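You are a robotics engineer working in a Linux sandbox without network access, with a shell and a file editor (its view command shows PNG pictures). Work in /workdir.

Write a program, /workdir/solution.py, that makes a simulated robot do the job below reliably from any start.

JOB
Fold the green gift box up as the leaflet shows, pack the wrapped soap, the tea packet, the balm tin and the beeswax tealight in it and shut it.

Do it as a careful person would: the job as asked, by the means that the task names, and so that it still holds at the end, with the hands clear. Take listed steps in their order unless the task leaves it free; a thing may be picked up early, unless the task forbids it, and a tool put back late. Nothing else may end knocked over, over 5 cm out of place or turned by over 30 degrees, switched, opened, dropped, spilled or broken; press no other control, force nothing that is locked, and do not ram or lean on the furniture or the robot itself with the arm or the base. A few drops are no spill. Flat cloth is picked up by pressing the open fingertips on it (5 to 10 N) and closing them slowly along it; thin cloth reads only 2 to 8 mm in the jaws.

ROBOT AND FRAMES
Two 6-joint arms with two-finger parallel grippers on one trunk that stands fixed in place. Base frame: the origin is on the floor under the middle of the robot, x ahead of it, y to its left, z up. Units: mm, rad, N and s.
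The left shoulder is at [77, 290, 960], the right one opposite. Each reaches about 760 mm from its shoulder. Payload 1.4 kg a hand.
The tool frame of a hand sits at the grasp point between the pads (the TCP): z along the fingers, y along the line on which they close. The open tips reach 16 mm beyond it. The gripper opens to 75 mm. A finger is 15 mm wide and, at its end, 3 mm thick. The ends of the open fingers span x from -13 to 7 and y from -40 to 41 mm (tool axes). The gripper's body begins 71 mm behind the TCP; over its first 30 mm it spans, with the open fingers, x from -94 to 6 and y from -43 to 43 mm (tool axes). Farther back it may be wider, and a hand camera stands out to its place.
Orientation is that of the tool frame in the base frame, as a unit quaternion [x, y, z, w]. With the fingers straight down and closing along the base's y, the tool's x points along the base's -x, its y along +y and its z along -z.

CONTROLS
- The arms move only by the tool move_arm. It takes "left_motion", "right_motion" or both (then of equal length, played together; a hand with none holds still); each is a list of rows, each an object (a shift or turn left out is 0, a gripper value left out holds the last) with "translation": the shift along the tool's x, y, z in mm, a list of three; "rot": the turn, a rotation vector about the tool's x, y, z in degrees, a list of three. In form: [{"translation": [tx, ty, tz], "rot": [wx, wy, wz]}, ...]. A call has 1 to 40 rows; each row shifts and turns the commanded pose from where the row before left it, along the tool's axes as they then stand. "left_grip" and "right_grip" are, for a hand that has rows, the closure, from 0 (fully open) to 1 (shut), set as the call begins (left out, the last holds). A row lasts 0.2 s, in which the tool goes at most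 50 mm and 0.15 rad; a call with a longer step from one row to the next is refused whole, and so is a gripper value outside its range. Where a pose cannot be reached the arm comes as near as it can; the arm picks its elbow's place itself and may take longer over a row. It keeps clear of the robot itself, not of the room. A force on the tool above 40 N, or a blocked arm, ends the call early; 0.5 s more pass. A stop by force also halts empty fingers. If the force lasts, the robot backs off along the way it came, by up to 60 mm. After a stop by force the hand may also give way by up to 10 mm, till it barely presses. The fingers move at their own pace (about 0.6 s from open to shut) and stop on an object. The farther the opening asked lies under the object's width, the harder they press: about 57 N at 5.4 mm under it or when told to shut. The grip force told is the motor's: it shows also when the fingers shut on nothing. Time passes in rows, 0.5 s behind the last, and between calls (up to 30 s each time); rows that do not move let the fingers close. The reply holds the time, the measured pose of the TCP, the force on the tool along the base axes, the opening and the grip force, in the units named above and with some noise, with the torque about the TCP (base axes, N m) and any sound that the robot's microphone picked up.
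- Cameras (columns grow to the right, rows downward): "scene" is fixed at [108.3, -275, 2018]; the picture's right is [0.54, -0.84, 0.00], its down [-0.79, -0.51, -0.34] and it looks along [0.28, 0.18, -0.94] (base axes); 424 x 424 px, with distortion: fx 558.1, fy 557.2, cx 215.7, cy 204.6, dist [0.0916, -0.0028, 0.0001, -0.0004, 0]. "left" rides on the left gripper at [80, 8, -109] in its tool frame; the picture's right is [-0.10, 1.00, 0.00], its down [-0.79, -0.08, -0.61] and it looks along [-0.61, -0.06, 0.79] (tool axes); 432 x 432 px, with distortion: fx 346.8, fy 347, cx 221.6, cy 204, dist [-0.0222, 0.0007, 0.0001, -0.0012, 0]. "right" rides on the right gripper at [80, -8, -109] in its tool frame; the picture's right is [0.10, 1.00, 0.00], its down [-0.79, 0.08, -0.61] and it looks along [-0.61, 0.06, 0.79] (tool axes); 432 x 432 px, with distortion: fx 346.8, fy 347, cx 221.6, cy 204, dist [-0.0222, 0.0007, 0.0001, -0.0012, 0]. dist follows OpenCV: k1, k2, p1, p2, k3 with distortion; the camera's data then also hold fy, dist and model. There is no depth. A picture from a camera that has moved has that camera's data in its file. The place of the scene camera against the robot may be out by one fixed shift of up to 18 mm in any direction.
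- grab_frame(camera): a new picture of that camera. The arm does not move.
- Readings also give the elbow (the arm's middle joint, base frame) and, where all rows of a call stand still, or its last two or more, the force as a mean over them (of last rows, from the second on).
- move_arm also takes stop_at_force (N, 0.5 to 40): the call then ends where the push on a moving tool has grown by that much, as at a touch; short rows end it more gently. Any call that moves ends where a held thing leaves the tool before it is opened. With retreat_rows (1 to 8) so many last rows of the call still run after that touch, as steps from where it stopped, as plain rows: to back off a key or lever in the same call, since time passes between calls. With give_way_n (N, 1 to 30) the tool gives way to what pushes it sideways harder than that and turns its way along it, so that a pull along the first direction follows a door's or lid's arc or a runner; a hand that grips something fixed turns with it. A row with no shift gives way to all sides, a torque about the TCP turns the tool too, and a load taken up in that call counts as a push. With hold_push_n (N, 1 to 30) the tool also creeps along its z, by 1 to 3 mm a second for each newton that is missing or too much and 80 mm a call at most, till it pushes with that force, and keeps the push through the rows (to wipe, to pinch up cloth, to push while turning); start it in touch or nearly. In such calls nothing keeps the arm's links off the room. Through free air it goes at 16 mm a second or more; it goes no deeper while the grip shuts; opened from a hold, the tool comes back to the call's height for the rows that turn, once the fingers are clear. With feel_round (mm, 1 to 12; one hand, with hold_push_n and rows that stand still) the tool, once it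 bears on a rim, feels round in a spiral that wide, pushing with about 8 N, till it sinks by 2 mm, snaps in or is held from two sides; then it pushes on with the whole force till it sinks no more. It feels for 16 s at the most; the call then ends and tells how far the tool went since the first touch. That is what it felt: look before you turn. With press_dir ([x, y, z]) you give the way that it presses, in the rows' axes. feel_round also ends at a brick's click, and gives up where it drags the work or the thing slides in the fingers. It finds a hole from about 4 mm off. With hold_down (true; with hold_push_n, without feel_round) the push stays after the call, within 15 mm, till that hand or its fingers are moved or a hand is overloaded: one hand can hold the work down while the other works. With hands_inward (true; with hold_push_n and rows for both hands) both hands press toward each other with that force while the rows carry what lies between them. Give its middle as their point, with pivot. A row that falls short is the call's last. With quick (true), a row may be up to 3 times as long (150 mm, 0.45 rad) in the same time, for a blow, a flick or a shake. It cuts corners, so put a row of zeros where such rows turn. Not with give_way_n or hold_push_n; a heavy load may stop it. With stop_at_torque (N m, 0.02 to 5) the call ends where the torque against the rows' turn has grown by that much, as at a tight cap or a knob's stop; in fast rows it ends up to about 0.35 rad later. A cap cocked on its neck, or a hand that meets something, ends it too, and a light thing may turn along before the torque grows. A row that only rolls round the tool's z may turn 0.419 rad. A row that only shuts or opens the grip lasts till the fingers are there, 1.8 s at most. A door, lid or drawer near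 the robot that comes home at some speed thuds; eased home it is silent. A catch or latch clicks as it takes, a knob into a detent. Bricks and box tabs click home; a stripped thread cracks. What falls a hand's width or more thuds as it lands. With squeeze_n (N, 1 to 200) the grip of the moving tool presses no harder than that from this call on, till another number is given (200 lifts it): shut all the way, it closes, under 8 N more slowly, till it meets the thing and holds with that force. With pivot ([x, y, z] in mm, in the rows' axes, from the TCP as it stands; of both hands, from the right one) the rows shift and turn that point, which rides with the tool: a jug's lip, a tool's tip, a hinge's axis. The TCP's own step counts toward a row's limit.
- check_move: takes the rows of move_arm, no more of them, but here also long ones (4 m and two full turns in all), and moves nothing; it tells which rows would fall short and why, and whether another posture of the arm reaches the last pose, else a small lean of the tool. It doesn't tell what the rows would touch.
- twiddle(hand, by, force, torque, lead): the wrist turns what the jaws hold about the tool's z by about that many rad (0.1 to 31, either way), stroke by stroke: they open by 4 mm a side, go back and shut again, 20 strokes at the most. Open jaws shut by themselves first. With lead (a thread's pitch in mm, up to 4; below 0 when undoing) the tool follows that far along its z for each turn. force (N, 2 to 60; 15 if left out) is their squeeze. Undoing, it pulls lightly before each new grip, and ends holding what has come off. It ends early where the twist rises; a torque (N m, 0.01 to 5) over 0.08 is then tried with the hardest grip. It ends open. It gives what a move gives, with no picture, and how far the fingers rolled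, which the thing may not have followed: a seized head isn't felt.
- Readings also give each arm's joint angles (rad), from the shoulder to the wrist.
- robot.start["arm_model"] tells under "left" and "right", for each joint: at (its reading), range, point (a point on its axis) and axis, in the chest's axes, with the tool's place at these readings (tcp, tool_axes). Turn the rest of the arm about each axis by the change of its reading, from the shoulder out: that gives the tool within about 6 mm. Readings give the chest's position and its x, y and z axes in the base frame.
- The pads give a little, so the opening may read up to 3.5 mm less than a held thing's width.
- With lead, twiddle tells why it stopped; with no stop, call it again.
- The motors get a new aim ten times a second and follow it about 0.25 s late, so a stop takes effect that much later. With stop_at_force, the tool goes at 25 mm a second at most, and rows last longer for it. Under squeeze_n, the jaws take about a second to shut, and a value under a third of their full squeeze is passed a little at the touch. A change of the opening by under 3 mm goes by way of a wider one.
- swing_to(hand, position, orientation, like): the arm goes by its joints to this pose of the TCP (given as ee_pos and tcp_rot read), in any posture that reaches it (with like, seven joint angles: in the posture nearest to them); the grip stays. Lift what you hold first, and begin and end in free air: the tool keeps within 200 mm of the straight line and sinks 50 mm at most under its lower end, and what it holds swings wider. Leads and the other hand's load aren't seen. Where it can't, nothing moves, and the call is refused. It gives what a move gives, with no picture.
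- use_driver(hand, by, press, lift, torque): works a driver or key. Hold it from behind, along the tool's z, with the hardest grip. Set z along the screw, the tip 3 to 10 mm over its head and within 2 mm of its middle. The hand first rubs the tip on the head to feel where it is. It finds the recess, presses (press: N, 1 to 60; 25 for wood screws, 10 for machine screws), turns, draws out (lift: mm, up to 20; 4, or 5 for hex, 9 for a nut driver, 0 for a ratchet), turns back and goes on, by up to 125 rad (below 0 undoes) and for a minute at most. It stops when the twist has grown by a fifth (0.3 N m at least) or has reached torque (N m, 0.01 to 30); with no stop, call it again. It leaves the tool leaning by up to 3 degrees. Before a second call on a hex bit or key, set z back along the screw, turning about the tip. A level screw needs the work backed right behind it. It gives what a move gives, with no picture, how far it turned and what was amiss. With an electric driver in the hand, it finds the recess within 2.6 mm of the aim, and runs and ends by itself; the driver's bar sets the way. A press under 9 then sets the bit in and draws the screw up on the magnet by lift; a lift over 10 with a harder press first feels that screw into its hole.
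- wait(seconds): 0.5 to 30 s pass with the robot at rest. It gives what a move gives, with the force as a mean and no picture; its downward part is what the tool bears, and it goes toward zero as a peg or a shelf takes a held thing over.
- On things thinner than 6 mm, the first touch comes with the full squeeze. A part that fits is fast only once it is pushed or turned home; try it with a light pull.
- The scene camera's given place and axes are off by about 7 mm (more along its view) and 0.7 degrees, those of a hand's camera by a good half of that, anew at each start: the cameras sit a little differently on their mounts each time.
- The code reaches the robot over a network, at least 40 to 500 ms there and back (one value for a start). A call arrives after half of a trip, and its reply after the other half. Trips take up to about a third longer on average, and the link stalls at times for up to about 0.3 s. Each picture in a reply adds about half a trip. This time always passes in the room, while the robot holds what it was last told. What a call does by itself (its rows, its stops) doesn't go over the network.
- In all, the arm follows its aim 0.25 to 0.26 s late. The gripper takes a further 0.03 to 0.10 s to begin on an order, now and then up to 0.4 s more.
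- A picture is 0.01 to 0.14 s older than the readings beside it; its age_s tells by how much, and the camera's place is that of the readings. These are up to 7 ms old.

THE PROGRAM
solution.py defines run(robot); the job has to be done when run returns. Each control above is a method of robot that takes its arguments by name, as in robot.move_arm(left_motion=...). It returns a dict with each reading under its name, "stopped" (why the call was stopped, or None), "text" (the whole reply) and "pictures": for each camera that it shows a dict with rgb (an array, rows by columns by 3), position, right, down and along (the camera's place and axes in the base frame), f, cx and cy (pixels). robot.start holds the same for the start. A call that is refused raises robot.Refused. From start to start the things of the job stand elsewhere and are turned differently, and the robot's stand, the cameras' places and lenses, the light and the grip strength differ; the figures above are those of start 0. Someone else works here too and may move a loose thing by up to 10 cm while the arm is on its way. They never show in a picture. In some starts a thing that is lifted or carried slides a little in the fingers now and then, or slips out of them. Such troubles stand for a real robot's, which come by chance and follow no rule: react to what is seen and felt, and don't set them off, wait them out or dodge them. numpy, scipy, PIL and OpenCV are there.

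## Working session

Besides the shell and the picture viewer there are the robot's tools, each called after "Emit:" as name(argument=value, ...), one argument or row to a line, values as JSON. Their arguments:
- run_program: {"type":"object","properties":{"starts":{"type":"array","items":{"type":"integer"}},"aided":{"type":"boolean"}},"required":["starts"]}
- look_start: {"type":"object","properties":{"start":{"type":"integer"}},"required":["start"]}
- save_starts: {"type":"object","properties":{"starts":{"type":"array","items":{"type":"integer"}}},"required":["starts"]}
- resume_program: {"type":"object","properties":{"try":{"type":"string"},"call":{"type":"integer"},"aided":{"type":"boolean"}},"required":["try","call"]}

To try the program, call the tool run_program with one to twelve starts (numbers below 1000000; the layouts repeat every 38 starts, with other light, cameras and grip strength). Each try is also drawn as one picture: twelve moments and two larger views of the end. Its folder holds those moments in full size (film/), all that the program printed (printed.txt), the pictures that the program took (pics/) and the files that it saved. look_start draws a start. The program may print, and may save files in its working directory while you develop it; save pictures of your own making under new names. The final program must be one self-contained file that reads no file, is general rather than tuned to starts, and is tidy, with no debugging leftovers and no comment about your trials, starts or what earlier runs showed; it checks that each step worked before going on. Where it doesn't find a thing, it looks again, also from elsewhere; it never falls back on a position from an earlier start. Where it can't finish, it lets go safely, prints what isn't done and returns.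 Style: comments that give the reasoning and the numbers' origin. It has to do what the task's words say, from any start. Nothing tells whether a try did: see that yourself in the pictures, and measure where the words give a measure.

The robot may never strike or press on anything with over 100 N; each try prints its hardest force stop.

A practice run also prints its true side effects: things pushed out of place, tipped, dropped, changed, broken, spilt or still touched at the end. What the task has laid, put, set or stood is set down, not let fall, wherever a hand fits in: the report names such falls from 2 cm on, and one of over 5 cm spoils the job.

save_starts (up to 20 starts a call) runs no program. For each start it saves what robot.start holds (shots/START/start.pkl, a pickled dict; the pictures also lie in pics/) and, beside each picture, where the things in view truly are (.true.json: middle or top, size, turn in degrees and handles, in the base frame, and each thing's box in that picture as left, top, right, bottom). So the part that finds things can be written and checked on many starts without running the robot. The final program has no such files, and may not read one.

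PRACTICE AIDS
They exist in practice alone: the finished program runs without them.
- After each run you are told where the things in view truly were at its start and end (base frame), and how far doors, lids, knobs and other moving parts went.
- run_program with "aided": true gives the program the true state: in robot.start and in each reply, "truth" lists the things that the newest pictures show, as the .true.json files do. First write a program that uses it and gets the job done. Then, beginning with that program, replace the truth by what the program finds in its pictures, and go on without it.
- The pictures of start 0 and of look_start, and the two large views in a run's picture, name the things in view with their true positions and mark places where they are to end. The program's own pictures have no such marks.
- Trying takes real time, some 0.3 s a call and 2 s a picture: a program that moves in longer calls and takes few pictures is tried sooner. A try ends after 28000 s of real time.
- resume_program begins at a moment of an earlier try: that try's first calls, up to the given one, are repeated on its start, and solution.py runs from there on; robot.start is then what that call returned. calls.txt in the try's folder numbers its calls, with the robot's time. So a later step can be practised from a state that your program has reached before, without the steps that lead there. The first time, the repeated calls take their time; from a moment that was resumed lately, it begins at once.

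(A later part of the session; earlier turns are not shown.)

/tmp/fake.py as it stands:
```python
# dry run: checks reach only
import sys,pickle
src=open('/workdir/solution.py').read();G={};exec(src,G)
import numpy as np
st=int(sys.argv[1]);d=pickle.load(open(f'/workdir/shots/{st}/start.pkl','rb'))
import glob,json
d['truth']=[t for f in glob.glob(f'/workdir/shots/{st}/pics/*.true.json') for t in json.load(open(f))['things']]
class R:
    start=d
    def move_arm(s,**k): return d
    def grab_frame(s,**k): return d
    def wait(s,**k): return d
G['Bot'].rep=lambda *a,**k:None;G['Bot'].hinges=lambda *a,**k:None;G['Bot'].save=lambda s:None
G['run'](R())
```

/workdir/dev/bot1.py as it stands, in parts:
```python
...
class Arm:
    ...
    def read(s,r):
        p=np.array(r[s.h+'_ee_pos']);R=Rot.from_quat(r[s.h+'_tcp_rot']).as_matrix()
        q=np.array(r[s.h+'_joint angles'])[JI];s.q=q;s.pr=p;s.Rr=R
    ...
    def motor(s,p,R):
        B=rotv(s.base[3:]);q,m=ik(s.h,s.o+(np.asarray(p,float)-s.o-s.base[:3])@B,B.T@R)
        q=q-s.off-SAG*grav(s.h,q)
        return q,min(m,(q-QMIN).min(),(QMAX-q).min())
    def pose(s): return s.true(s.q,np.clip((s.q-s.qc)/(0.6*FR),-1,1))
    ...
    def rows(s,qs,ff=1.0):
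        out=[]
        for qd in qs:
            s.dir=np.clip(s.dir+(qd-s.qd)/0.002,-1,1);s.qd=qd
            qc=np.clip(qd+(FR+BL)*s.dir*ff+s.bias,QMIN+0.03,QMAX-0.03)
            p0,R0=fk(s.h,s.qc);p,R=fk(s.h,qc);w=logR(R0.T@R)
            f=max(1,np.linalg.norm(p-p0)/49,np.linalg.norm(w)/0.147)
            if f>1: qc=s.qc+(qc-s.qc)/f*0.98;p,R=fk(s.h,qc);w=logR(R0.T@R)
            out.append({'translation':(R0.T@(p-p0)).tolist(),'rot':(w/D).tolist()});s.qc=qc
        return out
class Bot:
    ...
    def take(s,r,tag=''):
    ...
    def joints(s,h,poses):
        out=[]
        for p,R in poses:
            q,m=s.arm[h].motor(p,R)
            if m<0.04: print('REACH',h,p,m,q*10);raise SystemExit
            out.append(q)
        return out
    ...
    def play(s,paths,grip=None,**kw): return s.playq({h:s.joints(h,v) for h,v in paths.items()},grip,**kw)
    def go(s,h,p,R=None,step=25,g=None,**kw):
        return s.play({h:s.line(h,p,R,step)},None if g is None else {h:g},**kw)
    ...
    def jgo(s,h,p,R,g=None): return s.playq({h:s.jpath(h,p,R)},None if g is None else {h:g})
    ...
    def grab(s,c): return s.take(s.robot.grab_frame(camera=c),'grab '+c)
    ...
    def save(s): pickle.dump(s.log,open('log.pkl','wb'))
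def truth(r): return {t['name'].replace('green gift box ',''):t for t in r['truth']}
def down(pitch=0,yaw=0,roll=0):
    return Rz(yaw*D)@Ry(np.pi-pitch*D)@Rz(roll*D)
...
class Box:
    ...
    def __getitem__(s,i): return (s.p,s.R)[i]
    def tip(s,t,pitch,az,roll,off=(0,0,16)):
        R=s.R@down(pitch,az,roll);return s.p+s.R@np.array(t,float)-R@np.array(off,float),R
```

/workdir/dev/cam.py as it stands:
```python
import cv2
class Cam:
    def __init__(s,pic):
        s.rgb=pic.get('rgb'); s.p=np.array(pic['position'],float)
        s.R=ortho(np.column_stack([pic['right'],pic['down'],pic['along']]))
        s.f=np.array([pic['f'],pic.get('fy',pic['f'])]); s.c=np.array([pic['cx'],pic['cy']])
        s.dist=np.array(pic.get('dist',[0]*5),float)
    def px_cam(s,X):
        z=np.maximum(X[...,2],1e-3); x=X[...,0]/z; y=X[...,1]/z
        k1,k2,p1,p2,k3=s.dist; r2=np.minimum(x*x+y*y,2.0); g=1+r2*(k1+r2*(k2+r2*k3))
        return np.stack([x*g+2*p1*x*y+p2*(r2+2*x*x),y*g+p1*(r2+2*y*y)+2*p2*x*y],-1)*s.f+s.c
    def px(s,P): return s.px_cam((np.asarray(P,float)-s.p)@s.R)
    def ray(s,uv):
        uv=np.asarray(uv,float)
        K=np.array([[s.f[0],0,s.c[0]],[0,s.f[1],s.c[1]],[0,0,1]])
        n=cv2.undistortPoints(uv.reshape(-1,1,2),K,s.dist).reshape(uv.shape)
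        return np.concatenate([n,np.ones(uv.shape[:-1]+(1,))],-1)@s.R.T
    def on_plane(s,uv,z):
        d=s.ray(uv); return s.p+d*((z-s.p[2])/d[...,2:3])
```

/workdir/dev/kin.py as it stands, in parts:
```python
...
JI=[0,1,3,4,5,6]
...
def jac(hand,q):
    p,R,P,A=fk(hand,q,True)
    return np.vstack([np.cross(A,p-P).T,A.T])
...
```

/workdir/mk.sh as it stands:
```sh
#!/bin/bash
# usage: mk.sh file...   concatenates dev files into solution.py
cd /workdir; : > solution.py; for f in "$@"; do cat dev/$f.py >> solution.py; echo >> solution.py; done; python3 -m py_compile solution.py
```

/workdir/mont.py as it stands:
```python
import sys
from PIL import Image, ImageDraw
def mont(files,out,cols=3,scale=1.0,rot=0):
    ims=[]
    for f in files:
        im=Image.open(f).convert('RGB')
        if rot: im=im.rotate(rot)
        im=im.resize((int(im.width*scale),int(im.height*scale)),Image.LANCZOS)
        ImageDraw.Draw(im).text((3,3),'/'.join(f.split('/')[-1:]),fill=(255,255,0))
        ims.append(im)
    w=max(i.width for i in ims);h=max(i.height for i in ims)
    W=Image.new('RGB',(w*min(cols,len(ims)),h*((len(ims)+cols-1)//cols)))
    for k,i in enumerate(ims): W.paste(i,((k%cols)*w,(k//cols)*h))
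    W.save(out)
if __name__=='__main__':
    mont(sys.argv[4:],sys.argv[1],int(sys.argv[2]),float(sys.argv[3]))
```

Emit:
run_program(
  starts=[19],
  aided=true,
)

```text
start 19: the program ran to its end; ended at 51 s after 40 calls; force stops 0; side effects: sampler is still touched; picture: runs/008_start19/film.png
truly, at the start (base frame, mm): green gift box middle [396.0, -121.0, 731.0], turned 9.0 degrees; wrapped soap middle [287.0, 224.0, 739.0], turned -91.0 degrees; green gift box inside top [395.0, -120.0, 733.0], turned 9.0 degrees; tea packet middle [340.0, 333.0, 739.0], turned -2.0 degrees; balm tin middle [415.0, 407.0, 739.0], turned -110.0 degrees; beeswax tealight middle [462.0, 180.0, 738.0], turned -125.0 degrees; green gift box left back ear middle [272.0, -47.0, 731.0], turned to 0.0 degrees (shut 90.0, open 0.0); green gift box left lid wing middle [268.0, 46.0, 731.0], turned to 0.0 degrees (shut 90.0, open 0.0); green gift box lid flap middle [354.0, 142.0, 731.0], turned to 0.0 degrees (shut 90.0, open 0.0); green gift box back wall middle [381.0, -29.0, 731.0], turned to -0.0 degrees (shut 90.0, open 0.0); green gift box lid middle [367.0, 59.0, 731.0], turned to -0.0 degrees (shut 90.0, open 0.0); green gift box left side middle [286.0, -139.0, 731.0], turned to 0.0 degrees (shut 90.0, open 0.0); green gift box right lid wing middle [466.0, 77.0, 731.0], turned to 0.0 degrees (shut 90.0, open 0.0); green gift box left front ear middle [301.0, -232.0, 731.0], turned to -0.0 degrees (shut 90.0, open 0.0); green gift box right back ear middle [491.0, -12.0, 731.0], turned to 0.0 degrees (shut 90.0, open 0.0); mould tube middle [302.0, 520.0, 772.0], turned -90.0 degrees
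truly, at the end (base frame, mm): green gift box middle [396.0, -123.0, 731.0], turned 9.0 degrees; wrapped soap middle [287.0, 224.0, 739.0], turned -91.0 degrees; green gift box inside top [396.0, -121.0, 733.0], turned 9.0 degrees; tea packet middle [340.0, 333.0, 739.0], turned -2.0 degrees; balm tin middle [415.0, 407.0, 739.0], turned -110.0 degrees; beeswax tealight middle [462.0, 180.0, 738.0], turned -125.0 degrees; green gift box inner wall middle [419.0, -270.0, 732.0], turned to -0.1 degrees (shut 90.0, open 0.0); green gift box back wall middle [382.0, -30.0, 731.0], turned to 0.0 degrees (shut 90.0, open 0.0); green gift box wall top middle [415.0, -243.0, 732.0], turned to -0.1 degrees (shut 90.0, open 0.0); green gift box front wall middle [411.0, -215.0, 732.0], turned to 0.1 degrees (shut 90.0, open 0.0); green gift box left side middle [287.0, -140.0, 732.0], turned to 0.0 degrees (shut 90.0, open 0.0); green gift box right side middle [506.0, -105.0, 732.0], turned to 0.0 degrees (shut 90.0, open 0.0); green gift box left back ear middle [272.0, -48.0, 732.0], turned to 0.0 degrees (shut 90.0, open 0.0); green gift box right back ear middle [492.0, -13.0, 732.0], turned to 0.0 degrees (shut 90.0, open 0.0); green gift box left front ear middle [301.0, -234.0, 732.0], turned to -0.0 degrees (shut 90.0, open 0.0); green gift box right front ear middle [521.0, -199.0, 732.0], turned to -0.0 degrees (shut 90.0, open 0.0)
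truly, parts that move: green gift box left back ear turns from 90 (shut) to 0 (open) degrees: 0 at the start, 0 to 0 on the way, 0 at the end; green gift box left lid wing turns from 90 (shut) to 0 (open) degrees: 0 at the start, 0 to 0 on the way, 0 at the end; green gift box lid flap turns from 90 (shut) to 0 (open) degrees: 0 at the start, 0 to 0 on the way, 0 at the end; green gift box back wall turns from 90 (shut) to 0 (open) degrees: -0 at the start, -0 to -0 on the way, 0 at the end; green gift box lid turns from 90 (shut) to 0 (open) degrees: -0 at the start, -0 to -0 on the way, -0 at the end; green gift box left side turns from 90 (shut) to 0 (open) degrees: 0 at the start, 0 to 0 on the way, 0 at the end; green gift box right lid wing turns from 90 (shut) to 0 (open) degrees: 0 at the start, 0 to 0 on the way, 0 at the end; green gift box left front ear turns from 90 (shut) to 0 (open) degrees: -0 at the start, -0 to -0 on the way, -0 at the end
122.0, 731.0], 9.0, 0) {}
19 -178 r p [   1.5 -184.6    0.7] err [ 1.1 -6.5  3.7] dq [-25  17 -25  22  11 -15] F [4.9, -4.4, -1.0] 0.2
     ([396.0, -122.0, 731.0], 9.0, 0) {}
20 -174 r p [   2.4 -181.5    1.2] err [ 1.9 -7.4  4.2] dq [-26  16 -27  22  11 -16] F [4.2, -5.5, 0.6] 0.2
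     ([396.0, -122.0, 731.0], 9.0, 0) {}
21 -170 r p [   1.7 -179.2    0.9] err [ 1.2 -9.1  3.9] dq [-30  17 -27  24  11 -21] F [4.4, -8.0, -0.6] 0.2
     ([396.0, -122.0, 731.0], 9.0, 0) {}
22 -166 r p [   2.3 -179.3    1.3] err [  1.7 -13.1   4.2] dq [-39  16 -29  24  13 -26] F [3.0, -9.6, 1.8] 0.2
     ([396.0, -122.0, 731.0], 9.0, 0) {}
23 -162 r p [   2.3 -178.7    1. ] err [  1.7 -16.4   4. ] dq [-45  15 -31  25  18 -30] F [2.9, -9.7, 1.5] 0.2
     ([396.0, -122.0, 731.0], 9.0, 0) {}
24 -156 r p [  11.9 -178.5    2.3] err [ 10.9 -22.    5.5] dq [-46   6 -38  -5  24 -31] F [4.6, -10.6, 2.2] 0.2
     ([396.0, -122.0, 731.0], 9.0, 0) {}
     ([396.0, -122.0, 731.0], 9.0, 0) {}
26 (-156, 3) r p [  12.4 -178.1    2.1] err [ 11.2 -21.5  -0.7] dq [-43  14 -30 -66  27 -25] F [6.0, -8.6, -0.7] 0.2
     ([396.0, -122.0, 731.0], 9.0, 0) {}
27 (-154, 8) r p [   9.2 -177.3    2.2] err [  8.2 -22.6  -5.4] dq [-43  19 -26 -68  47 -32] F [6.3, -10.1, -2.4] 0.2
     ([396.0, -122.0, 731.0], 9.0, 0) {}
28 (-150, 14) r p [   9.5 -176.1    4.2] err [  8.5 -25.2  -9.2] dq [-44  20 -22 -52  63 -40] F [4.5, -9.4, -2.2] 0.2
     ([396.0, -122.0, 731.0], 9.0, 0) {}
29 (-146, 20) r p [  -1.2 -147.    11.5] err [-1.3 -0.8 -8.4] dq [ -9  34  -7 -13  24 -18] F [5.0, -2.4, -3.8] 0.2
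     ([396.0, -122.0, 731.0], 9.0, 0) {}
30 (-138, 26) r p [  -3.2 -138.    20. ] err [-3.3  0.1 -5.9] dq [ -8  31  -8   4  24 -19] F [4.5, -1.9, -2.4] 0.2
     ([396.0, -122.0, 731.0], 9.0, 0) {}
31 (-125, 30) r p [  -4.5 -124.6   24.7] err [-4.4  0.5 -5.2] dq [ -8  34 -14  19  22 -24] F [5.4, -1.5, -2.3] 0.2
     ([396.0, -122.0, 731.0], 9.0, 0) {}
32 (-110, 32) r p [  -4.9 -108.5   26.4] err [-4.7  1.5 -5.6] dq [ -6  36 -15  20  20 -25] F [4.5, -2.0, -3.2] 0.2
     ([396.0, -122.0, 731.0], 9.0, 0) {}
33 (-90, 32) r p [ -5.3 -90.4  27. ] err [-5.2 -0.5 -5. ] dq [-11  38 -19  31  17 -33] F [5.3, -1.9, -2.9] 0.2
     ([396.0, -122.0, 731.0], 9.0, 0) {}
34 (-75, 32) r p [ -3.7 -73.7  27.9] err [-3.6  1.2 -4.1] dq [ -6  35 -21  26  17 -26] F [5.1, -0.4, -2.5] 0.2
     ([396.0, -122.0, 731.0], 9.0, 0) {}
     ([396.0, -122.0, 731.0], 9.0, 0) {}
     ([396.0, -123.0, 731.0], 9.0, 0) {}
     ([396.0, -123.0, 731.0], 9.0, 0) {}
```

```bash
cd /workdir; d=$(ls -dt runs/*|head -1); head -24 $d/printed.txt; python3 mont.py /tmp/a.png 4 1 $(ls $d/pics/*.png | tail -n +4)
```

```text
     ([396.0, -121.0, 731.0], 9.0, 0) {}
4 12 l p [-5.4  6.6  6.8] err [-5.2  6.4 -5.1] dq [ -8 -19  -9  35   9   8] F [0.5, -0.2, 0.7] 0.0
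5 6 l p [-1.3  0.   8.3] err [-1.3  0.2  2.2] dq [ -8 -30 -12  17   9   8] F [0.3, 1.2, 2.1] 0.0
6 3 l p [-1.5  0.4  6.9] err [-1.5  0.5  3.8] dq [ -8 -33 -12  22   9   8] F [-0.4, 1.5, 3.4] 0.0
7 0 l p [-1.2 -0.1  7. ] err [-1.2  0.1  6.9] dq [ -8 -39 -13  27   9   8] F [0.9, 0.2, 5.2] 0.0
8 -3 l p [-1.2 -0.1  7. ] err [-1.2  0.1  9.9] dq [ -8 -45 -14  33   8   7] F [-1.0, 1.5, 6.4] 0.0
9 -6 l p [-1.2 -0.1  7. ] err [-1.2  0.1 12.9] dq [ -8 -52 -14  40   8   7] F [-1.9, 2.5, 7.2] 0.0
10 -10 l p [-1.9  0.   5.9] err [-1.9  0.2 15.9] dq [ -7 -58 -15  49   8   7] F [-1.8, 4.2, 9.7] 0.0
11 12 r p [  -5.9 -185.4    9.2] err [-5.7  2.6 -2.8] dq [ -7 -12 -15  33  22 -19] F [-0.4, -0.2, 1.6] 0.2
12 6 r p [  -2.5 -187.1    3.7] err [-2.4  1.  -2.3] dq [ -7 -15   6  21  22 -14] F [-5.4, 2.3, 3.1] 0.2
13 3 r p [   1.7 -189.5    2.6] err [ 1.6 -1.4 -0.3] dq [ -7 -19   8  18  24 -14] F [-6.0, 1.5, 2.7] 0.2
14 1 r p [   2.7 -190.     1.6] err [ 2.5 -1.9  0.7] dq [ -7 -23   9  15  24 -14] F [-4.8, 1.4, 3.6] 0.2
15 -1 r p [   2.8 -189.8    1.8] err [ 2.6 -1.7  2.9] dq [ -7 -28  10  19  22 -14] F [-4.0, 0.8, 4.1] 0.2
16 -3 r p [   3.  -189.9    1.3] err [ 2.9 -1.8  4.4] dq [ -7 -31   9  23  22 -14] F [-5.1, 0.4, 5.5] 0.2
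18 -182 r p [   2.8 -187.4    1.2] err [ 2.5 -5.3  4.2] dq [-17  14 -27  22  18 -15] F [5.1, -4.5, 0.7] 0.2
     ([396.0, -122.0, 731.0], 9.0, 0) {}
19 -178 r p [   1.5 -184.6    0.7] err [ 1.1 -6.5  3.7] dq [-25  17 -25  22  11 -15] F [4.9, -4.4, -1.0] 0.2
     ([396.0, -122.0, 731.0], 9.0, 0) {}
20 -174 r p [   2.4 -181.5    1.2] err [ 1.9 -7.4  4.2] dq [-26  16 -27  22  11 -16] F [4.2, -5.5, 0.6] 0.2
     ([396.0, -122.0, 731.0], 9.0, 0) {}
21 -170 r p [   1.7 -179.2    0.9] err [ 1.2 -9.1  3.9] dq [-30  17 -27  24  11 -21] F [4.4, -8.0, -0.6] 0.2
     ([396.0, -122.0, 731.0], 9.0, 0) {}
22 -166 r p [   2.3 -179.3    1.3] err [  1.7 -13.1   4.2] dq [-39  16 -29  24  13 -26] F [3.0, -9.6, 1.8] 0.2
     ([396.0, -122.0, 731.0], 9.0, 0) {}
```

View /tmp/a.png

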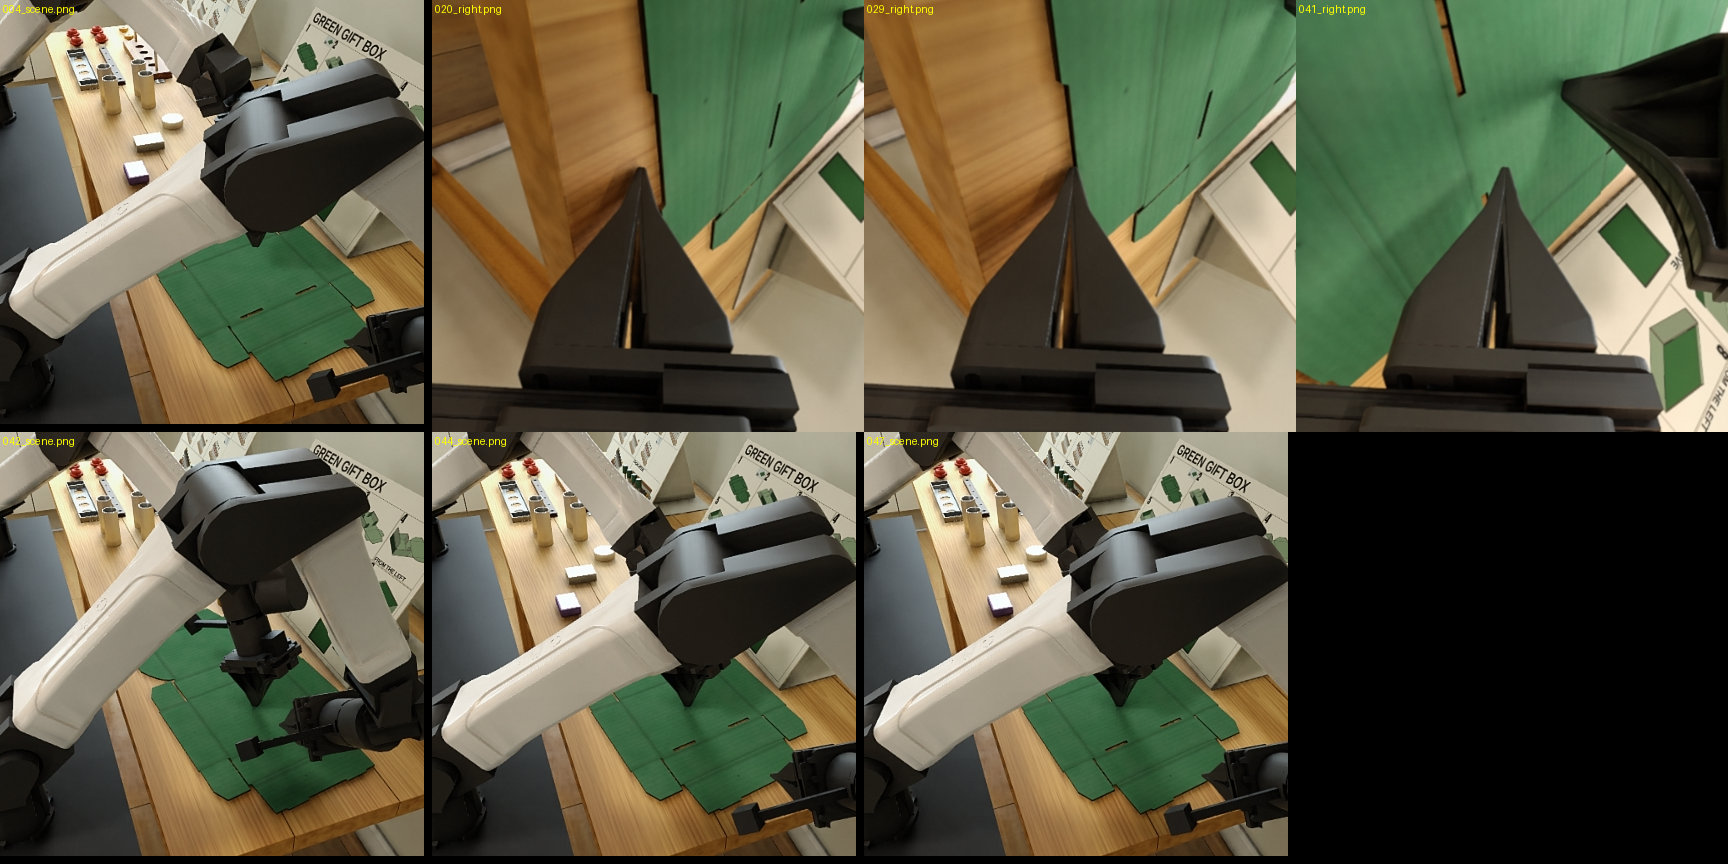

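```bash
cd /workdir; cat > dev/e4.py <<'E'
def run(robot):
    b=Bot(robot,19);B=Box([396,-121],9.1)
    H=lambda z:B.tip([0,20,z],25,-70,0)
    b.jgo('right',*B.tip([0,-195,70],0,90,90),g=1);b.jgo('left',*H(60),g=1)
    b.go('left',*H(10));b.go('left',*H(-10),step=5)
    b.grab('right');print(list(truth(b.last)))
    for pit,roll,g,off in ((0,90,1,(0,0,16)),(15,90,1,(0,0,16)),(30,90,1,(0,0,16)),(30,90,0.7,(0,-12,16)),(45,90,0.7,(0,-12,16)),(-10,90,1,(0,0,16)),(0,180,1,(5,0,16))):
        if roll==180: continue
        W=lambda y,z:B.tip([0,y,z],pit,90,roll,off)
        if b.arm['right'].motor(*W(-190,30))[1]<0.05: print('skip',pit);continue
        def rep(t):
            p,R=b.arm['right'].pose();T=truth(b.last)
            print(pit,g,t,(p+R@off-B.p)@B.R,b.r['right_force'],[T.get(k,{}).get('now') for k in('front wall','wall top','inner wall')])
        b.go('right',*W(-190,30),g=g);b.go('right',*W(-186,6));b.go('right',*W(-186,-2),step=3);rep('down')
        b.go('right',*W(-164,-1),step=4);rep('push')
        for y,z in ((-164,5),(-163,10),(-162,16),(-158,24)):
            b.go('right',*W(y,z),step=3);rep('up')
        b.go('right',*W(-190,30))
    b.save()
E
./mk.sh kin cam cal0 bot1 e4; python3 - <<'E'
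exec(open('dev/kin.py').read());exec(open('dev/bot1.py').read())
print(Box([0,0],0).tip([0,0,0],30,90,90)[1])
E
sed -i 's/(0,-12,16)/(0,12,16)/g' /tmp/x 2>/dev/null; python3 /tmp/fake.py 19 | grep -E "REACH|skip"
```

```text
[[-1.  -0.   0. ]
 [ 0.   0.9  0.5]
 [-0.   0.5 -0.9]]
```

Emit:
run_program(
  starts=[19],
  aided=true,
)

```text
start 19: the program ran to its end; ended at 84 s after 59 calls; force stops 0; side effects: sampler is still touched; picture: runs/009_start19/film.png
truly, at the start (base frame, mm): green gift box middle [396.0, -121.0, 731.0], turned 9.0 degrees; wrapped soap middle [287.0, 224.0, 739.0], turned -91.0 degrees; green gift box inside top [395.0, -120.0, 733.0], turned 9.0 degrees; tea packet middle [340.0, 333.0, 739.0], turned -2.0 degrees; balm tin middle [415.0, 407.0, 739.0], turned -110.0 degrees; beeswax tealight middle [462.0, 180.0, 738.0], turned -125.0 degrees; green gift box left back ear middle [272.0, -47.0, 731.0], turned to 0.0 degrees (shut 90.0, open 0.0); green gift box left lid wing middle [268.0, 46.0, 731.0], turned to 0.0 degrees (shut 90.0, open 0.0); green gift box lid flap middle [354.0, 142.0, 731.0], turned to 0.0 degrees (shut 90.0, open 0.0); green gift box back wall middle [381.0, -29.0, 731.0], turned to -0.0 degrees (shut 90.0, open 0.0); green gift box lid middle [367.0, 59.0, 731.0], turned to -0.0 degrees (shut 90.0, open 0.0); green gift box left side middle [286.0, -139.0, 731.0], turned to 0.0 degrees (shut 90.0, open 0.0); green gift box right lid wing middle [466.0, 77.0, 731.0], turned to 0.0 degrees (shut 90.0, open 0.0); green gift box left front ear middle [301.0, -232.0, 731.0], turned to -0.0 degrees (shut 90.0, open 0.0); green gift box right back ear middle [491.0, -12.0,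 731.0], turned to 0.0 degrees (shut 90.0, open 0.0); mould tube middle [302.0, 520.0, 772.0], turned -90.0 degrees
truly, at the end (base frame, mm): green gift box middle [397.0, -124.0, 731.0], turned 9.0 degrees; wrapped soap middle [287.0, 224.0, 739.0], turned -91.0 degrees; green gift box inside top [397.0, -123.0, 733.0], turned 9.0 degrees; tea packet middle [340.0, 333.0, 739.0], turned -2.0 degrees; balm tin middle [415.0, 407.0, 739.0], turned -110.0 degrees; beeswax tealight middle [462.0, 180.0, 738.0], turned -125.0 degrees; green gift box inner wall middle [420.0, -272.0, 732.0], turned to 0.4 degrees (shut 90.0, open 0.0); green gift box back wall middle [383.0, -32.0, 731.0], turned to 0.0 degrees (shut 90.0, open 0.0); green gift box wall top middle [416.0, -245.0, 732.0], turned to 0.4 degrees (shut 90.0, open 0.0); green gift box front wall middle [412.0, -217.0, 732.0], turned to 0.0 degrees (shut 90.0, open 0.0); green gift box left side middle [287.0, -142.0, 732.0], turned to 0.0 degrees (shut 90.0, open 0.0); green gift box right side middle [507.0, -107.0, 732.0], turned to 0.0 degrees (shut 90.0, open 0.0); green gift box left back ear middle [273.0, -50.0, 732.0], turned to 0.0 degrees (shut 90.0, open 0.0); green gift box right back ear middle [492.0, -15.0, 732.0], turned to 0.0 degrees (shut 90.0, open 0.0); green gift box left front ear middle [302.0, -235.0, 732.0], turned to -0.0 degrees (shut 90.0, open 0.0); green gift box right front ear middle [522.0, -201.0, 732.0], turned to -0.0 degrees (shut 90.0, open 0.0)
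truly, parts that move: green gift box left back ear turns from 90 (shut) to 0 (open) degrees: 0 at the start, 0 to 0 on the way, 0 at the end; green gift box left lid wing turns from 90 (shut) to 0 (open) degrees: 0 at the start, 0 to 0 on the way, 0 at the end; green gift box lid flap turns from 90 (shut) to 0 (open) degrees: 0 at the start, 0 to 0 on the way, 0 at the end; green gift box back wall turns from 90 (shut) to 0 (open) degrees: -0 at the start, -0 to -0 on the way, 0 at the end; green gift box lid turns from 90 (shut) to 0 (open) degrees: -0 at the start, -0 to -0 on the way, -0 at the end; green gift box left side turns from 90 (shut) to 0 (open) degrees: 0 at the start, 0 to 0 on the way, 0 at the end; green gift box right lid wing turns from 90 (shut) to 0 (open) degrees: 0 at the start, 0 to 0 on the way, 0 at the end; green gift box left front ear turns from 90 (shut) to 0 (open) degrees: -0 at the start, -0 to -0 on the way, -0 at the end
top', 'right side', 'front wall', 'left back ear', 'right back ear', 'lid', 'left front ear']
0 1 down [   0.2 -184.6    0. ] [1.1, -1.2, 4.9] [-0.0, -0.0, -0.0]
0 1 push [  -0.3 -177.1   -1.3] [6.3, -3.1, -0.5] [-0.0, -0.0, -0.0]
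0 1 up [  -1.3 -177.7   -0.1] [1.1, -4.4, -2.4] [0.8, 0.0, -0.0]
0 1 up [  -0.7 -177.4    5.7] [0.3, -4.9, -2.6] [2.7, 1.4, 1.1]
0 1 up [  -0.6 -176.4   12.2] [-0.4, -5.8, -2.9] [4.8, 2.9, 2.5]
0 1 up [  -0.7 -174.6   19.7] [-0.3, -4.2, -2.7] [7.5, 4.5, 3.8]
15 1 down [  -3.8 -182.6    0.4] [-2.7, -1.2, 5.1] [-0.0, 0.5, 0.8]
15 1 push [  -2.2 -177.9   -0.4] [5.9, -6.0, 0.9] [-0.0, 0.5, 0.6]
15 1 up [  -3.1 -177.6   -0.4] [3.3, -5.8, -2.4] [0.0, 0.5, 0.6]
15 1 up [  -3.3 -177.3    3.6] [2.0, -5.2, -3.5] [2.2, 0.6, 0.6]
15 1 up [  -2.8 -176.9    9.5] [-0.4, -5.7, -2.9] [4.2, 2.0, 1.6]
15 1 up [  -2.1 -174.5   21.2] [5.8, -5.4, -2.7] [8.3, 5.3, 4.6]
30 1 down [  -1.3 -182.6    0.9] [-0.3, -0.4, 5.2] [-0.0, 0.5, 0.6]
30 1 push [   0.2 -177.7    0.5] [5.9, -6.6, 0.8] [-0.0, 0.5, 0.6]
30 1 up [   0.  -177.8    0.4] [3.0, -5.6, -1.8] [-0.0, 0.5, 0.6]
30 1 up [  -0.5 -177.9    0.5] [5.9, -6.2, -2.1] [0.1, 0.5, 0.6]
30 1 up [  -2.7 -162.9   10.2] [5.1, -1.6, -2.5] [0.9, 0.6, 0.6]
30 1 up [  -4.2 -158.2   19.3] [6.4, -2.0, -2.7] [0.9, 0.6, 0.6]
30 0.7 down [  -0.3 -187.7    1.5] [-0.2, -3.1, 5.3] [0.9, 0.6, 0.6]
30 0.7 push [   0.9 -177.1    0.4] [5.9, -6.4, 0.8] [0.9, 0.6, 0.6]
30 0.7 up [   0.4 -177.1    0.8] [5.8, -5.6, -1.3] [0.9, 0.6, 0.6]
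30 0.7 up [   0.6 -176.3    2.7] [7.0, -5.9, -3.8] [2.3, 0.6, 0.6]
30 0.7 up [   0.8 -176.6    7.3] [4.7, -5.4, -3.5] [3.6, 1.6, 1.2]
30 0.7 up [   0.6 -175.1   16. ] [6.3, -6.0, -1.7] [6.4, 4.0, 3.4]
45 0.7 down [  -3.4 -183.6    1.1] [-6.7, 0.5, 4.2] [-0.0, 0.7, 0.9]
45 0.7 push [  -2.2 -178.2    1.2] [5.0, -10.3, 2.3] [-0.0, 0.7, 0.9]
45 0.7 up [  -2.5 -177.6    1.3] [6.7, -8.0, -0.4] [-0.0, 0.7, 0.8]
45 0.7 up [  -2.3 -177.5    1.7] [7.3, -8.0, -2.9] [-0.0, 0.7, 0.8]
45 0.7 up [  -1.9 -177.9    5.4] [6.2, -8.0, -3.1] [2.1, 0.7, 0.8]
45 0.7 up [  -2.3 -176.9   13. ] [5.8, -8.1, -2.4] [4.5, 2.9, 2.5]
-10 1 down [  -3.  -184.1    0.2] [-0.8, -0.4, 3.7] [-0.0, 0.9, 1.1]
-10 1 push [  -4.3 -181.2    1.4] [-1.3, -4.3, -0.6] [1.0, 0.9, 1.1]
-10 1 up [  -4.3 -181.1    3.8] [-0.7, -5.1, -2.2] [2.6, 1.4, 1.2]
-10 1 up [  -3.5 -180.3    7.8] [1.6, -4.4, -2.4] [3.9, 2.4, 2.0]
-10 1 up [  -4.2 -179.3   13.3] [0.1, -4.6, -2.3] [5.7, 3.8, 3.4]
-10 1 up [  -3.5 -177.2   21.4] [-0.1, -5.1, -2.2] [8.0, 5.9, 5.3]
```

```bash
cd /workdir; cat > dev/e5.py <<'E'
def run(robot):
    b=Bot(robot,19);B=Box([396,-121],9.1)
    H=lambda z:B.tip([30,55,z],25,-80,0)
    W=lambda x,z,pit=0:B.tip([x,-20,z],pit,0,90)
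    b.jgo('right',*W(-150,70),g=1);b.jgo('left',*H(60),g=1)
    b.go('left',*H(10));b.go('left',*H(-10),step=5)
    b.grab('left');b.grab('right');print(list(truth(b.last)))
    def rep(t):
        a=b.arm['right'];p,R=a.pose();T=truth(b.last);x=T.get('green gift box',{})
        print(b.n,t,(p+R[:,2]*16-B.p)@B.R,np.round(1000*(a.q-a.qc)).astype(int),[T.get(k,{}).get('now') for k in('left side','left front ear','left back ear')],x.get('centre'),x.get('tilt'))
    arc=lambda th,r:(-86.4-r*np.cos(th*D),r*np.sin(th*D))
    def lift(th0,th1):
        b.play({'right':[W(*arc(t,41)) for t in np.arange(th0,th1+1,5)]})
    b.go('right',*W(-146,6));b.go('right',*W(-146,-1),step=3);b.go('right',*W(-126,-1),step=4);rep('push')
    lift(5,25);rep(25);lift(30,45);rep(45)
    for th in (60,75,90):
        b.go('right',*W(*arc(th-5,33)),step=4);rep(th)
    for th in (90,110,130,150):
        for t in range(70,th+1,20):
            x,z=arc(t,33);b.go('right',*W(x-4*np.sin(t*D),z-4*np.cos(t*D)),step=5)
        rep(th)
        if th==110: b.take(robot.wait(seconds=5));rep('held')
        b.play({'right':[W(*arc(t,33)) for t in range(th-10,35,-10)]+[W(-135,15)]});rep('rel')
        b.take(robot.wait(seconds=8));rep('wait')
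    b.grab('scene');b.grab('left');b.grab('right')
    b.save()
E
./mk.sh kin cam cal0 bot1 e5; python3 /tmp/fake.py 19 | grep -E "REACH|skip"
```

```text
(no output)
```

Emit:
run_program(
  starts=[19],
  aided=true,
)

```text
start 19: the program ran to its end; ended at 98 s after 40 calls; force stops 0; side effects: sampler is still touched; picture: runs/010_start19/film.png
truly, at the start (base frame, mm): green gift box middle [396.0, -121.0, 731.0], turned 9.0 degrees; wrapped soap middle [287.0, 224.0, 739.0], turned -91.0 degrees; green gift box inside top [395.0, -120.0, 733.0], turned 9.0 degrees; tea packet middle [340.0, 333.0, 739.0], turned -2.0 degrees; balm tin middle [415.0, 407.0, 739.0], turned -110.0 degrees; beeswax tealight middle [462.0, 180.0, 738.0], turned -125.0 degrees; green gift box left back ear middle [272.0, -47.0, 731.0], turned to 0.0 degrees (shut 90.0, open 0.0); green gift box left lid wing middle [268.0, 46.0, 731.0], turned to 0.0 degrees (shut 90.0, open 0.0); green gift box lid flap middle [354.0, 142.0, 731.0], turned to 0.0 degrees (shut 90.0, open 0.0); green gift box back wall middle [381.0, -29.0, 731.0], turned to -0.0 degrees (shut 90.0, open 0.0); green gift box lid middle [367.0, 59.0, 731.0], turned to -0.0 degrees (shut 90.0, open 0.0); green gift box left side middle [286.0, -139.0, 731.0], turned to 0.0 degrees (shut 90.0, open 0.0); green gift box right lid wing middle [466.0, 77.0, 731.0], turned to 0.0 degrees (shut 90.0, open 0.0); green gift box left front ear middle [301.0, -232.0, 731.0], turned to -0.0 degrees (shut 90.0, open 0.0); green gift box right back ear middle [491.0, -12.0, 731.0], turned to 0.0 degrees (shut 90.0, open 0.0); mould tube middle [302.0, 520.0, 772.0], turned -90.0 degrees
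truly, at the end (base frame, mm): green gift box middle [398.0, -127.0, 731.0], turned 8.0 degrees; wrapped soap middle [287.0, 224.0, 739.0], turned -91.0 degrees; green gift box inside top [398.0, -125.0, 733.0], turned 8.0 degrees; tea packet middle [340.0, 333.0, 739.0], turned -2.0 degrees; green gift box back wall middle [384.0, -34.0, 731.0], turned to 0.1 degrees (shut 90.0, open 0.0); green gift box left side middle [288.0, -143.0, 732.0], turned to 0.0 degrees (shut 90.0, open 0.0); green gift box right back ear middle [494.0, -18.0, 732.0], turned to 0.1 degrees (shut 90.0, open 0.0); green gift box left front ear middle [302.0, -237.0, 732.0], turned to -0.0 degrees (shut 90.0, open 0.0); green gift box right side middle [508.0, -110.0, 732.0], turned to 0.1 degrees (shut 90.0, open 0.0); green gift box left back ear middle [274.0, -51.0, 732.0], turned to 0.1 degrees (shut 90.0, open 0.0); green gift box lid middle [371.0, 54.0, 732.0], turned to -0.1 degrees (shut 90.0, open 0.0); green gift box right lid wing middle [470.0, 71.0, 732.0], turned to 0.0 degrees (shut 90.0, open 0.0); green gift box front wall middle [412.0, -219.0, 732.0], turned to -0.0 degrees (shut 90.0, open 0.0); green gift box left lid wing middle [271.0, 42.0, 732.0], turned to -0.0 degrees (shut 90.0, open 0.0); green gift box wall top middle [416.0, -247.0, 732.0], turned to -0.0 degrees (shut 90.0, open 0.0); green gift box right front ear middle [522.0, -204.0, 732.0], turned to -0.0 degrees (shut 90.0, open 0.0)
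truly, parts that move: green gift box left back ear turns from 90 (shut) to 0 (open) degrees: 0 at the start, 0 to 0.1 on the way, 0.1 at the end; green gift box left lid wing turns from 90 (shut) to 0 (open) degrees: 0 at the start, 0 to 0 on the way, -0 at the end; green gift box lid flap turns from 90 (shut) to 0 (open) degrees: 0 at the start, 0 to 0 on the way, 0 at the end; green gift box back wall turns from 90 (shut) to 0 (open) degrees: -0 at the start, -0 to 0.1 on the way, 0.1 at the end; green gift box lid turns from 90 (shut) to 0 (open) degrees: -0 at the start, -0.1 to -0 on the way, -0.1 at the end; green gift box left side turns from 90 (shut) to 0 (open) degrees: 0 at the start, 0 to 0 on the way, 0 at the end; green gift box right lid wing turns from 90 (shut) to 0 (open) degrees: 0 at the start, 0 to 0 on the way, 0 at the end; green gift box left front ear turns from 90 (shut) to 0 (open) degrees: -0 at the start, -0 to -0 on the way, -0 at the end
['green gift box', 'wrapped soap', 'inside', 'tea packet', 'beeswax tealight', 'back wall', 'right back ear', 'left side', 'right side', 'left front ear', 'lid', 'left back ear', 'right lid wing', 'front wall', 'left lid wing', 'right front ear']
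9 push [-150.1  -23.    -1.5] [ 14 -22  25  63 -23   2] [0.0, -0.0, 0.0] [396.0, -122.0, 731.0] 0
10 25 [-122.1  -21.3   17.1] [  5  26  12 -12 -11   3] [0.0, -0.0, 0.0] [396.0, -122.0, 731.0] 0
11 45 [-114.9  -20.9   29.7] [  9  19  17 -12  -9  11] [0.0, -0.0, 0.0] [396.0, -122.0, 731.0] 0
12 60 [-107.   -22.6   24.9] [  5 -14  16  -8  -9  14] [0.0, -0.0, 0.0] [396.0, -122.0, 731.0] 0
13 75 [-99.6 -21.7  28.4] [  8 -16  21 -16 -10  16] [0.0, -0.0, 0.0] [396.0, -123.0, 731.0] 0
14 90 [-91.1 -21.9  30.5] [  7 -17  22 -17 -10  15] [0.0, -0.0, 0.0] [396.0, -123.0, 731.0] 0
16 90 [-91.1 -21.6  30.8] [  7 -14  15 -12  -9  15] [0.0, -0.0, 0.0] [396.0, -123.0, 731.0] 0
17 rel [-143.4  -23.9   13.7] [-11  20  -8  34  -7 -21] [0.0, -0.0, 0.0] [396.0, -123.0, 731.0] 0
18 wait [-139.2  -22.3   14.2] [ -9  17  -6  15  -7 -18] [0.0, -0.0, 0.0] [397.0, -124.0, 731.0] 0
21 110 [-80.6 -22.5  29.8] [  5 -16  22 -16 -10  15] [0.0, -0.0, 0.0] [397.0, -124.0, 731.0] 0
22 held [-79.8 -22.4  30.2] [  5 -16  20 -16 -10  15] [0.0, -0.0, 0.0] [397.0, -124.0, 731.0] 0
23 rel [-142.7  -24.3   14.2] [-13  19 -10  37  -6 -21] [0.0, -0.0, 0.0] [397.0, -124.0, 731.0] 0
24 wait [-138.3  -22.7   14.9] [-11  15  -8  18  -6 -18] [0.0, -0.0, 0.1] [397.0, -125.0, 731.0] 0
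28 130 [-69.9 -21.3  26.8] [  9 -16  12  -2  -9  19] [0.0, -0.0, 0.1] [397.0, -125.0, 731.0] 0
29 rel [-142.4  -23.    13.5] [ -8  22 -10  32  -6 -16] [0.0, -0.0, 0.1] [397.0, -125.0, 731.0] 0
30 wait [-137.5  -21.3   14. ] [-6 19 -8 11 -6 -9] [0.0, -0.0, 0.1] [398.0, -126.0, 731.0] 0
35 150 [-59.6 -20.9  18.5] [  9 -15  13  19  -9  13] [0.0, -0.0, 0.1] [398.0, -126.0, 731.0] 0
36 rel [-143.3  -23.1   13.6] [ -6  22 -12  39  -3 -14] [0.0, -0.0, 0.1] [398.0, -126.0, 731.0] 0
37 wait [-137.9  -20.1   14.7] [ -2  17 -10  16  -3  -7] [0.0, -0.0, 0.1] [398.0, -127.0, 731.0] 0
```

```bash
cd /workdir; cat > /tmp/t.py <<'E'
exec(open('dev/off.py').read())
X=[]
for d in ('008','009','010'):
  for l in pickle.load(open(f'runs/{d}_start19/log.pkl','rb')):
    r=l['r']
    if 't' not in r: continue
    for h in('left','right'):
        q=np.array(r[h+'_joint angles'])[JI];J=jac(h,q);J[:3]/=1000
        X.append((J,q-l['qc'][h],np.r_[r[h+'_force'],r[h+'_torque']]))
def fitK(M,rows):
    A=np.vstack([(M(J)*dq)[rows] for J,dq,W in X]);y=np.concatenate([W[rows] for J,dq,W in X])
    k=np.linalg.lstsq(A,y,rcond=None)[0];return k,np.std(A@k-y)
print('6x6 F',fitK(lambda J:np.linalg.inv(J.T),slice(0,3)))
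print('6x6 T',fitK(lambda J:np.linalg.inv(J.T),slice(3,6)))
print('3x6',fitK(lambda J:np.linalg.pinv(J[:3].T),slice(0,3)))
for lam in(.01,.03,.1,.3):
    print(lam,fitK(lambda J:np.linalg.solve(J@J.T+lam**2*np.diag([0,0,0,1,1,1])*100,J),slice(0,3)),fitK(lambda J:np.linalg.solve(J@J.T+lam**2*np.eye(6),J),slice(0,3)))
E
python3 /tmp/t.py
```

```text
6x6 F (array([69.98, 48.27, 20.11, 22.93, 25.58, -7.55]), np.float64(1.7598432398501858))
6x6 T (array([ 1.44,  0.05, -0.57,  0.4 ,  1.75,  2.37]), np.float64(0.04388935678431991))
3x6 (array([103.93,  54.06, 111.78,  32.7 , -30.81,  -4.01]), np.float64(1.701232225050207))
0.01 (array([69.68, 49.06, 21.87, 23.25, 23.96, -6.59]), np.float64(1.7040902661211923)) (array([70.03, 48.51, 20.37, 22.88, 25.48, -7.45]), np.float64(1.752353656180711))
0.03 (array([72.1 , 52.55, 33.43, 24.03, 14.65, -3.74]), np.float64(1.5110293471469853)) (array([70.49, 50.38, 22.39, 22.43, 24.76, -6.78]), np.float64(1.6988724122509091))
0.1 (array([ 99.2 ,  54.08,  70.79,  28.96, -12.3 , -15.22]), np.float64(1.571210373015152)) (array([79.36, 67.22, 41.39, 15.64, 19.47, -3.31]), np.float64(1.4937185338822367))
0.3 (array([107.45,  53.82, 102.29,  32.47, -23.92, -43.99]), np.float64(1.674111264850734)) (array([172.19, 157.88, 125.46, -23.36,  14.78, -24.45]), np.float64(1.9569504184006676))
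```

```bash
cd /workdir; python3 - <<'E'
s=open('dev/bot1.py').read()
s=s.replace("""        for qd in qs:
            s.dir=""","""        for qd in qs:
            push=qd[6:] if len(qd)>6 else np.zeros(6);qd=qd[:6]
            s.dir=""")
s=s.replace("qd+(FR+BL)*s.dir*ff+s.bias","qd+(FR+BL)*s.dir*ff+s.bias+push")
s=s.replace("""        for p,R in poses:
            q,m=s.arm[h].motor(p,R)
""","""        for p,R,*F in poses:
            q,m=s.arm[h].motor(p,R)
            if F:
                J=jac(h,q);F=np.array(F[0],float)
                q=np.r_[q,(J[:3].T@F+J[3:].T@np.cross(R[:,2]*16,F))/1000/KP]
""")
s=s.replace("CAMP={","KP=np.array([80,80,80,10,10,10.])\nCAMP={",1)
s=s.replace("""    def tip(s,t,pitch,az,roll,off=(0,0,16)):
        R=s.R@down(pitch,az,roll);return s.p+s.R@np.array(t,float)-R@np.array(off,float),R
""","""    def tip(s,t,pitch,az,roll,off=(0,0,16),F=None):
        R=s.R@down(pitch,az,roll);return (s.p+s.R@np.array(t,float)-R@np.array(off,float),R)+(() if F is None else (s.R@F,))
""")
open('dev/bot1.py','w').write(s)
E
cat > dev/e5.py <<'E'
def run(robot):
    b=Bot(robot,19);B=Box([396,-121],9.1)
    H=lambda z,F=None:B.tip([30,55,z],25,-80,0,F=F)
    W=lambda x,z,F=None,pit=0:B.tip([x,-20,z],pit,0,90,F=F)
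    b.jgo('right',*W(-150,70),g=1);b.jgo('left',*H(60),g=1)
    b.go('left',*H(15));b.go('left',*H(4),step=3);b.play({'left':[H(3,[0,0,-f]) for f in(3,6,9,12)]});b.rep('left','hold',B)
    b.grab('left');b.grab('right')
    def rep(t):
        a=b.arm['right'];p,R=a.pose();T=truth(b.last);x=T.get('green gift box',{})
        print(b.n,t,(p+R[:,2]*16-B.p)@B.R,np.round(1000*(a.q-a.qc)).astype(int),[T.get(k,{}).get('now') for k in('left side','left front ear','left back ear')],x.get('centre'),x.get('tilt'))
    arc=lambda th,r:(-86.4-r*np.cos(th*D),r*np.sin(th*D))
    def lift(th0,th1,f):
        b.play({'right':[W(*arc(t,52),F=[f*np.cos(t*D),0,-f*np.sin(t*D)*0.5]) for t in np.arange(th0,th1+1,4)]})
    b.go('right',*W(-144,8));rep('over');b.go('right',*W(-144,-1),step=3);rep('down')
    b.play({'right':[W(-144+6*k,0,[5*k,0,0]) for k in(.25,.5,.75,1)]});rep('push')
    lift(2,22,3.5);rep(22);lift(26,50,2.5);rep(50)
    for th in (60,75,90):
        b.go('right',*W(*arc(th-5,33)),step=4);rep(th)
    for th in (90,110,130,150):
        for t in range(70,th+1,20):
            x,z=arc(t,33);b.go('right',*W(x-4*np.sin(t*D),z-4*np.cos(t*D)),step=5)
        rep(th)
        if th==110: b.take(robot.wait(seconds=5));rep('held')
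        b.play({'right':[W(*arc(t,33)) for t in range(th-10,35,-10)]+[W(-135,15)]});rep('rel')
        b.take(robot.wait(seconds=8));rep('wait')
    b.grab('scene');b.grab('left');b.grab('right')
    b.save()
E
./mk.sh kin cam cal0 bot1 e5; python3 /tmp/fake.py 19 | grep -E "REACH|skip"
```

```text
(no output)
```

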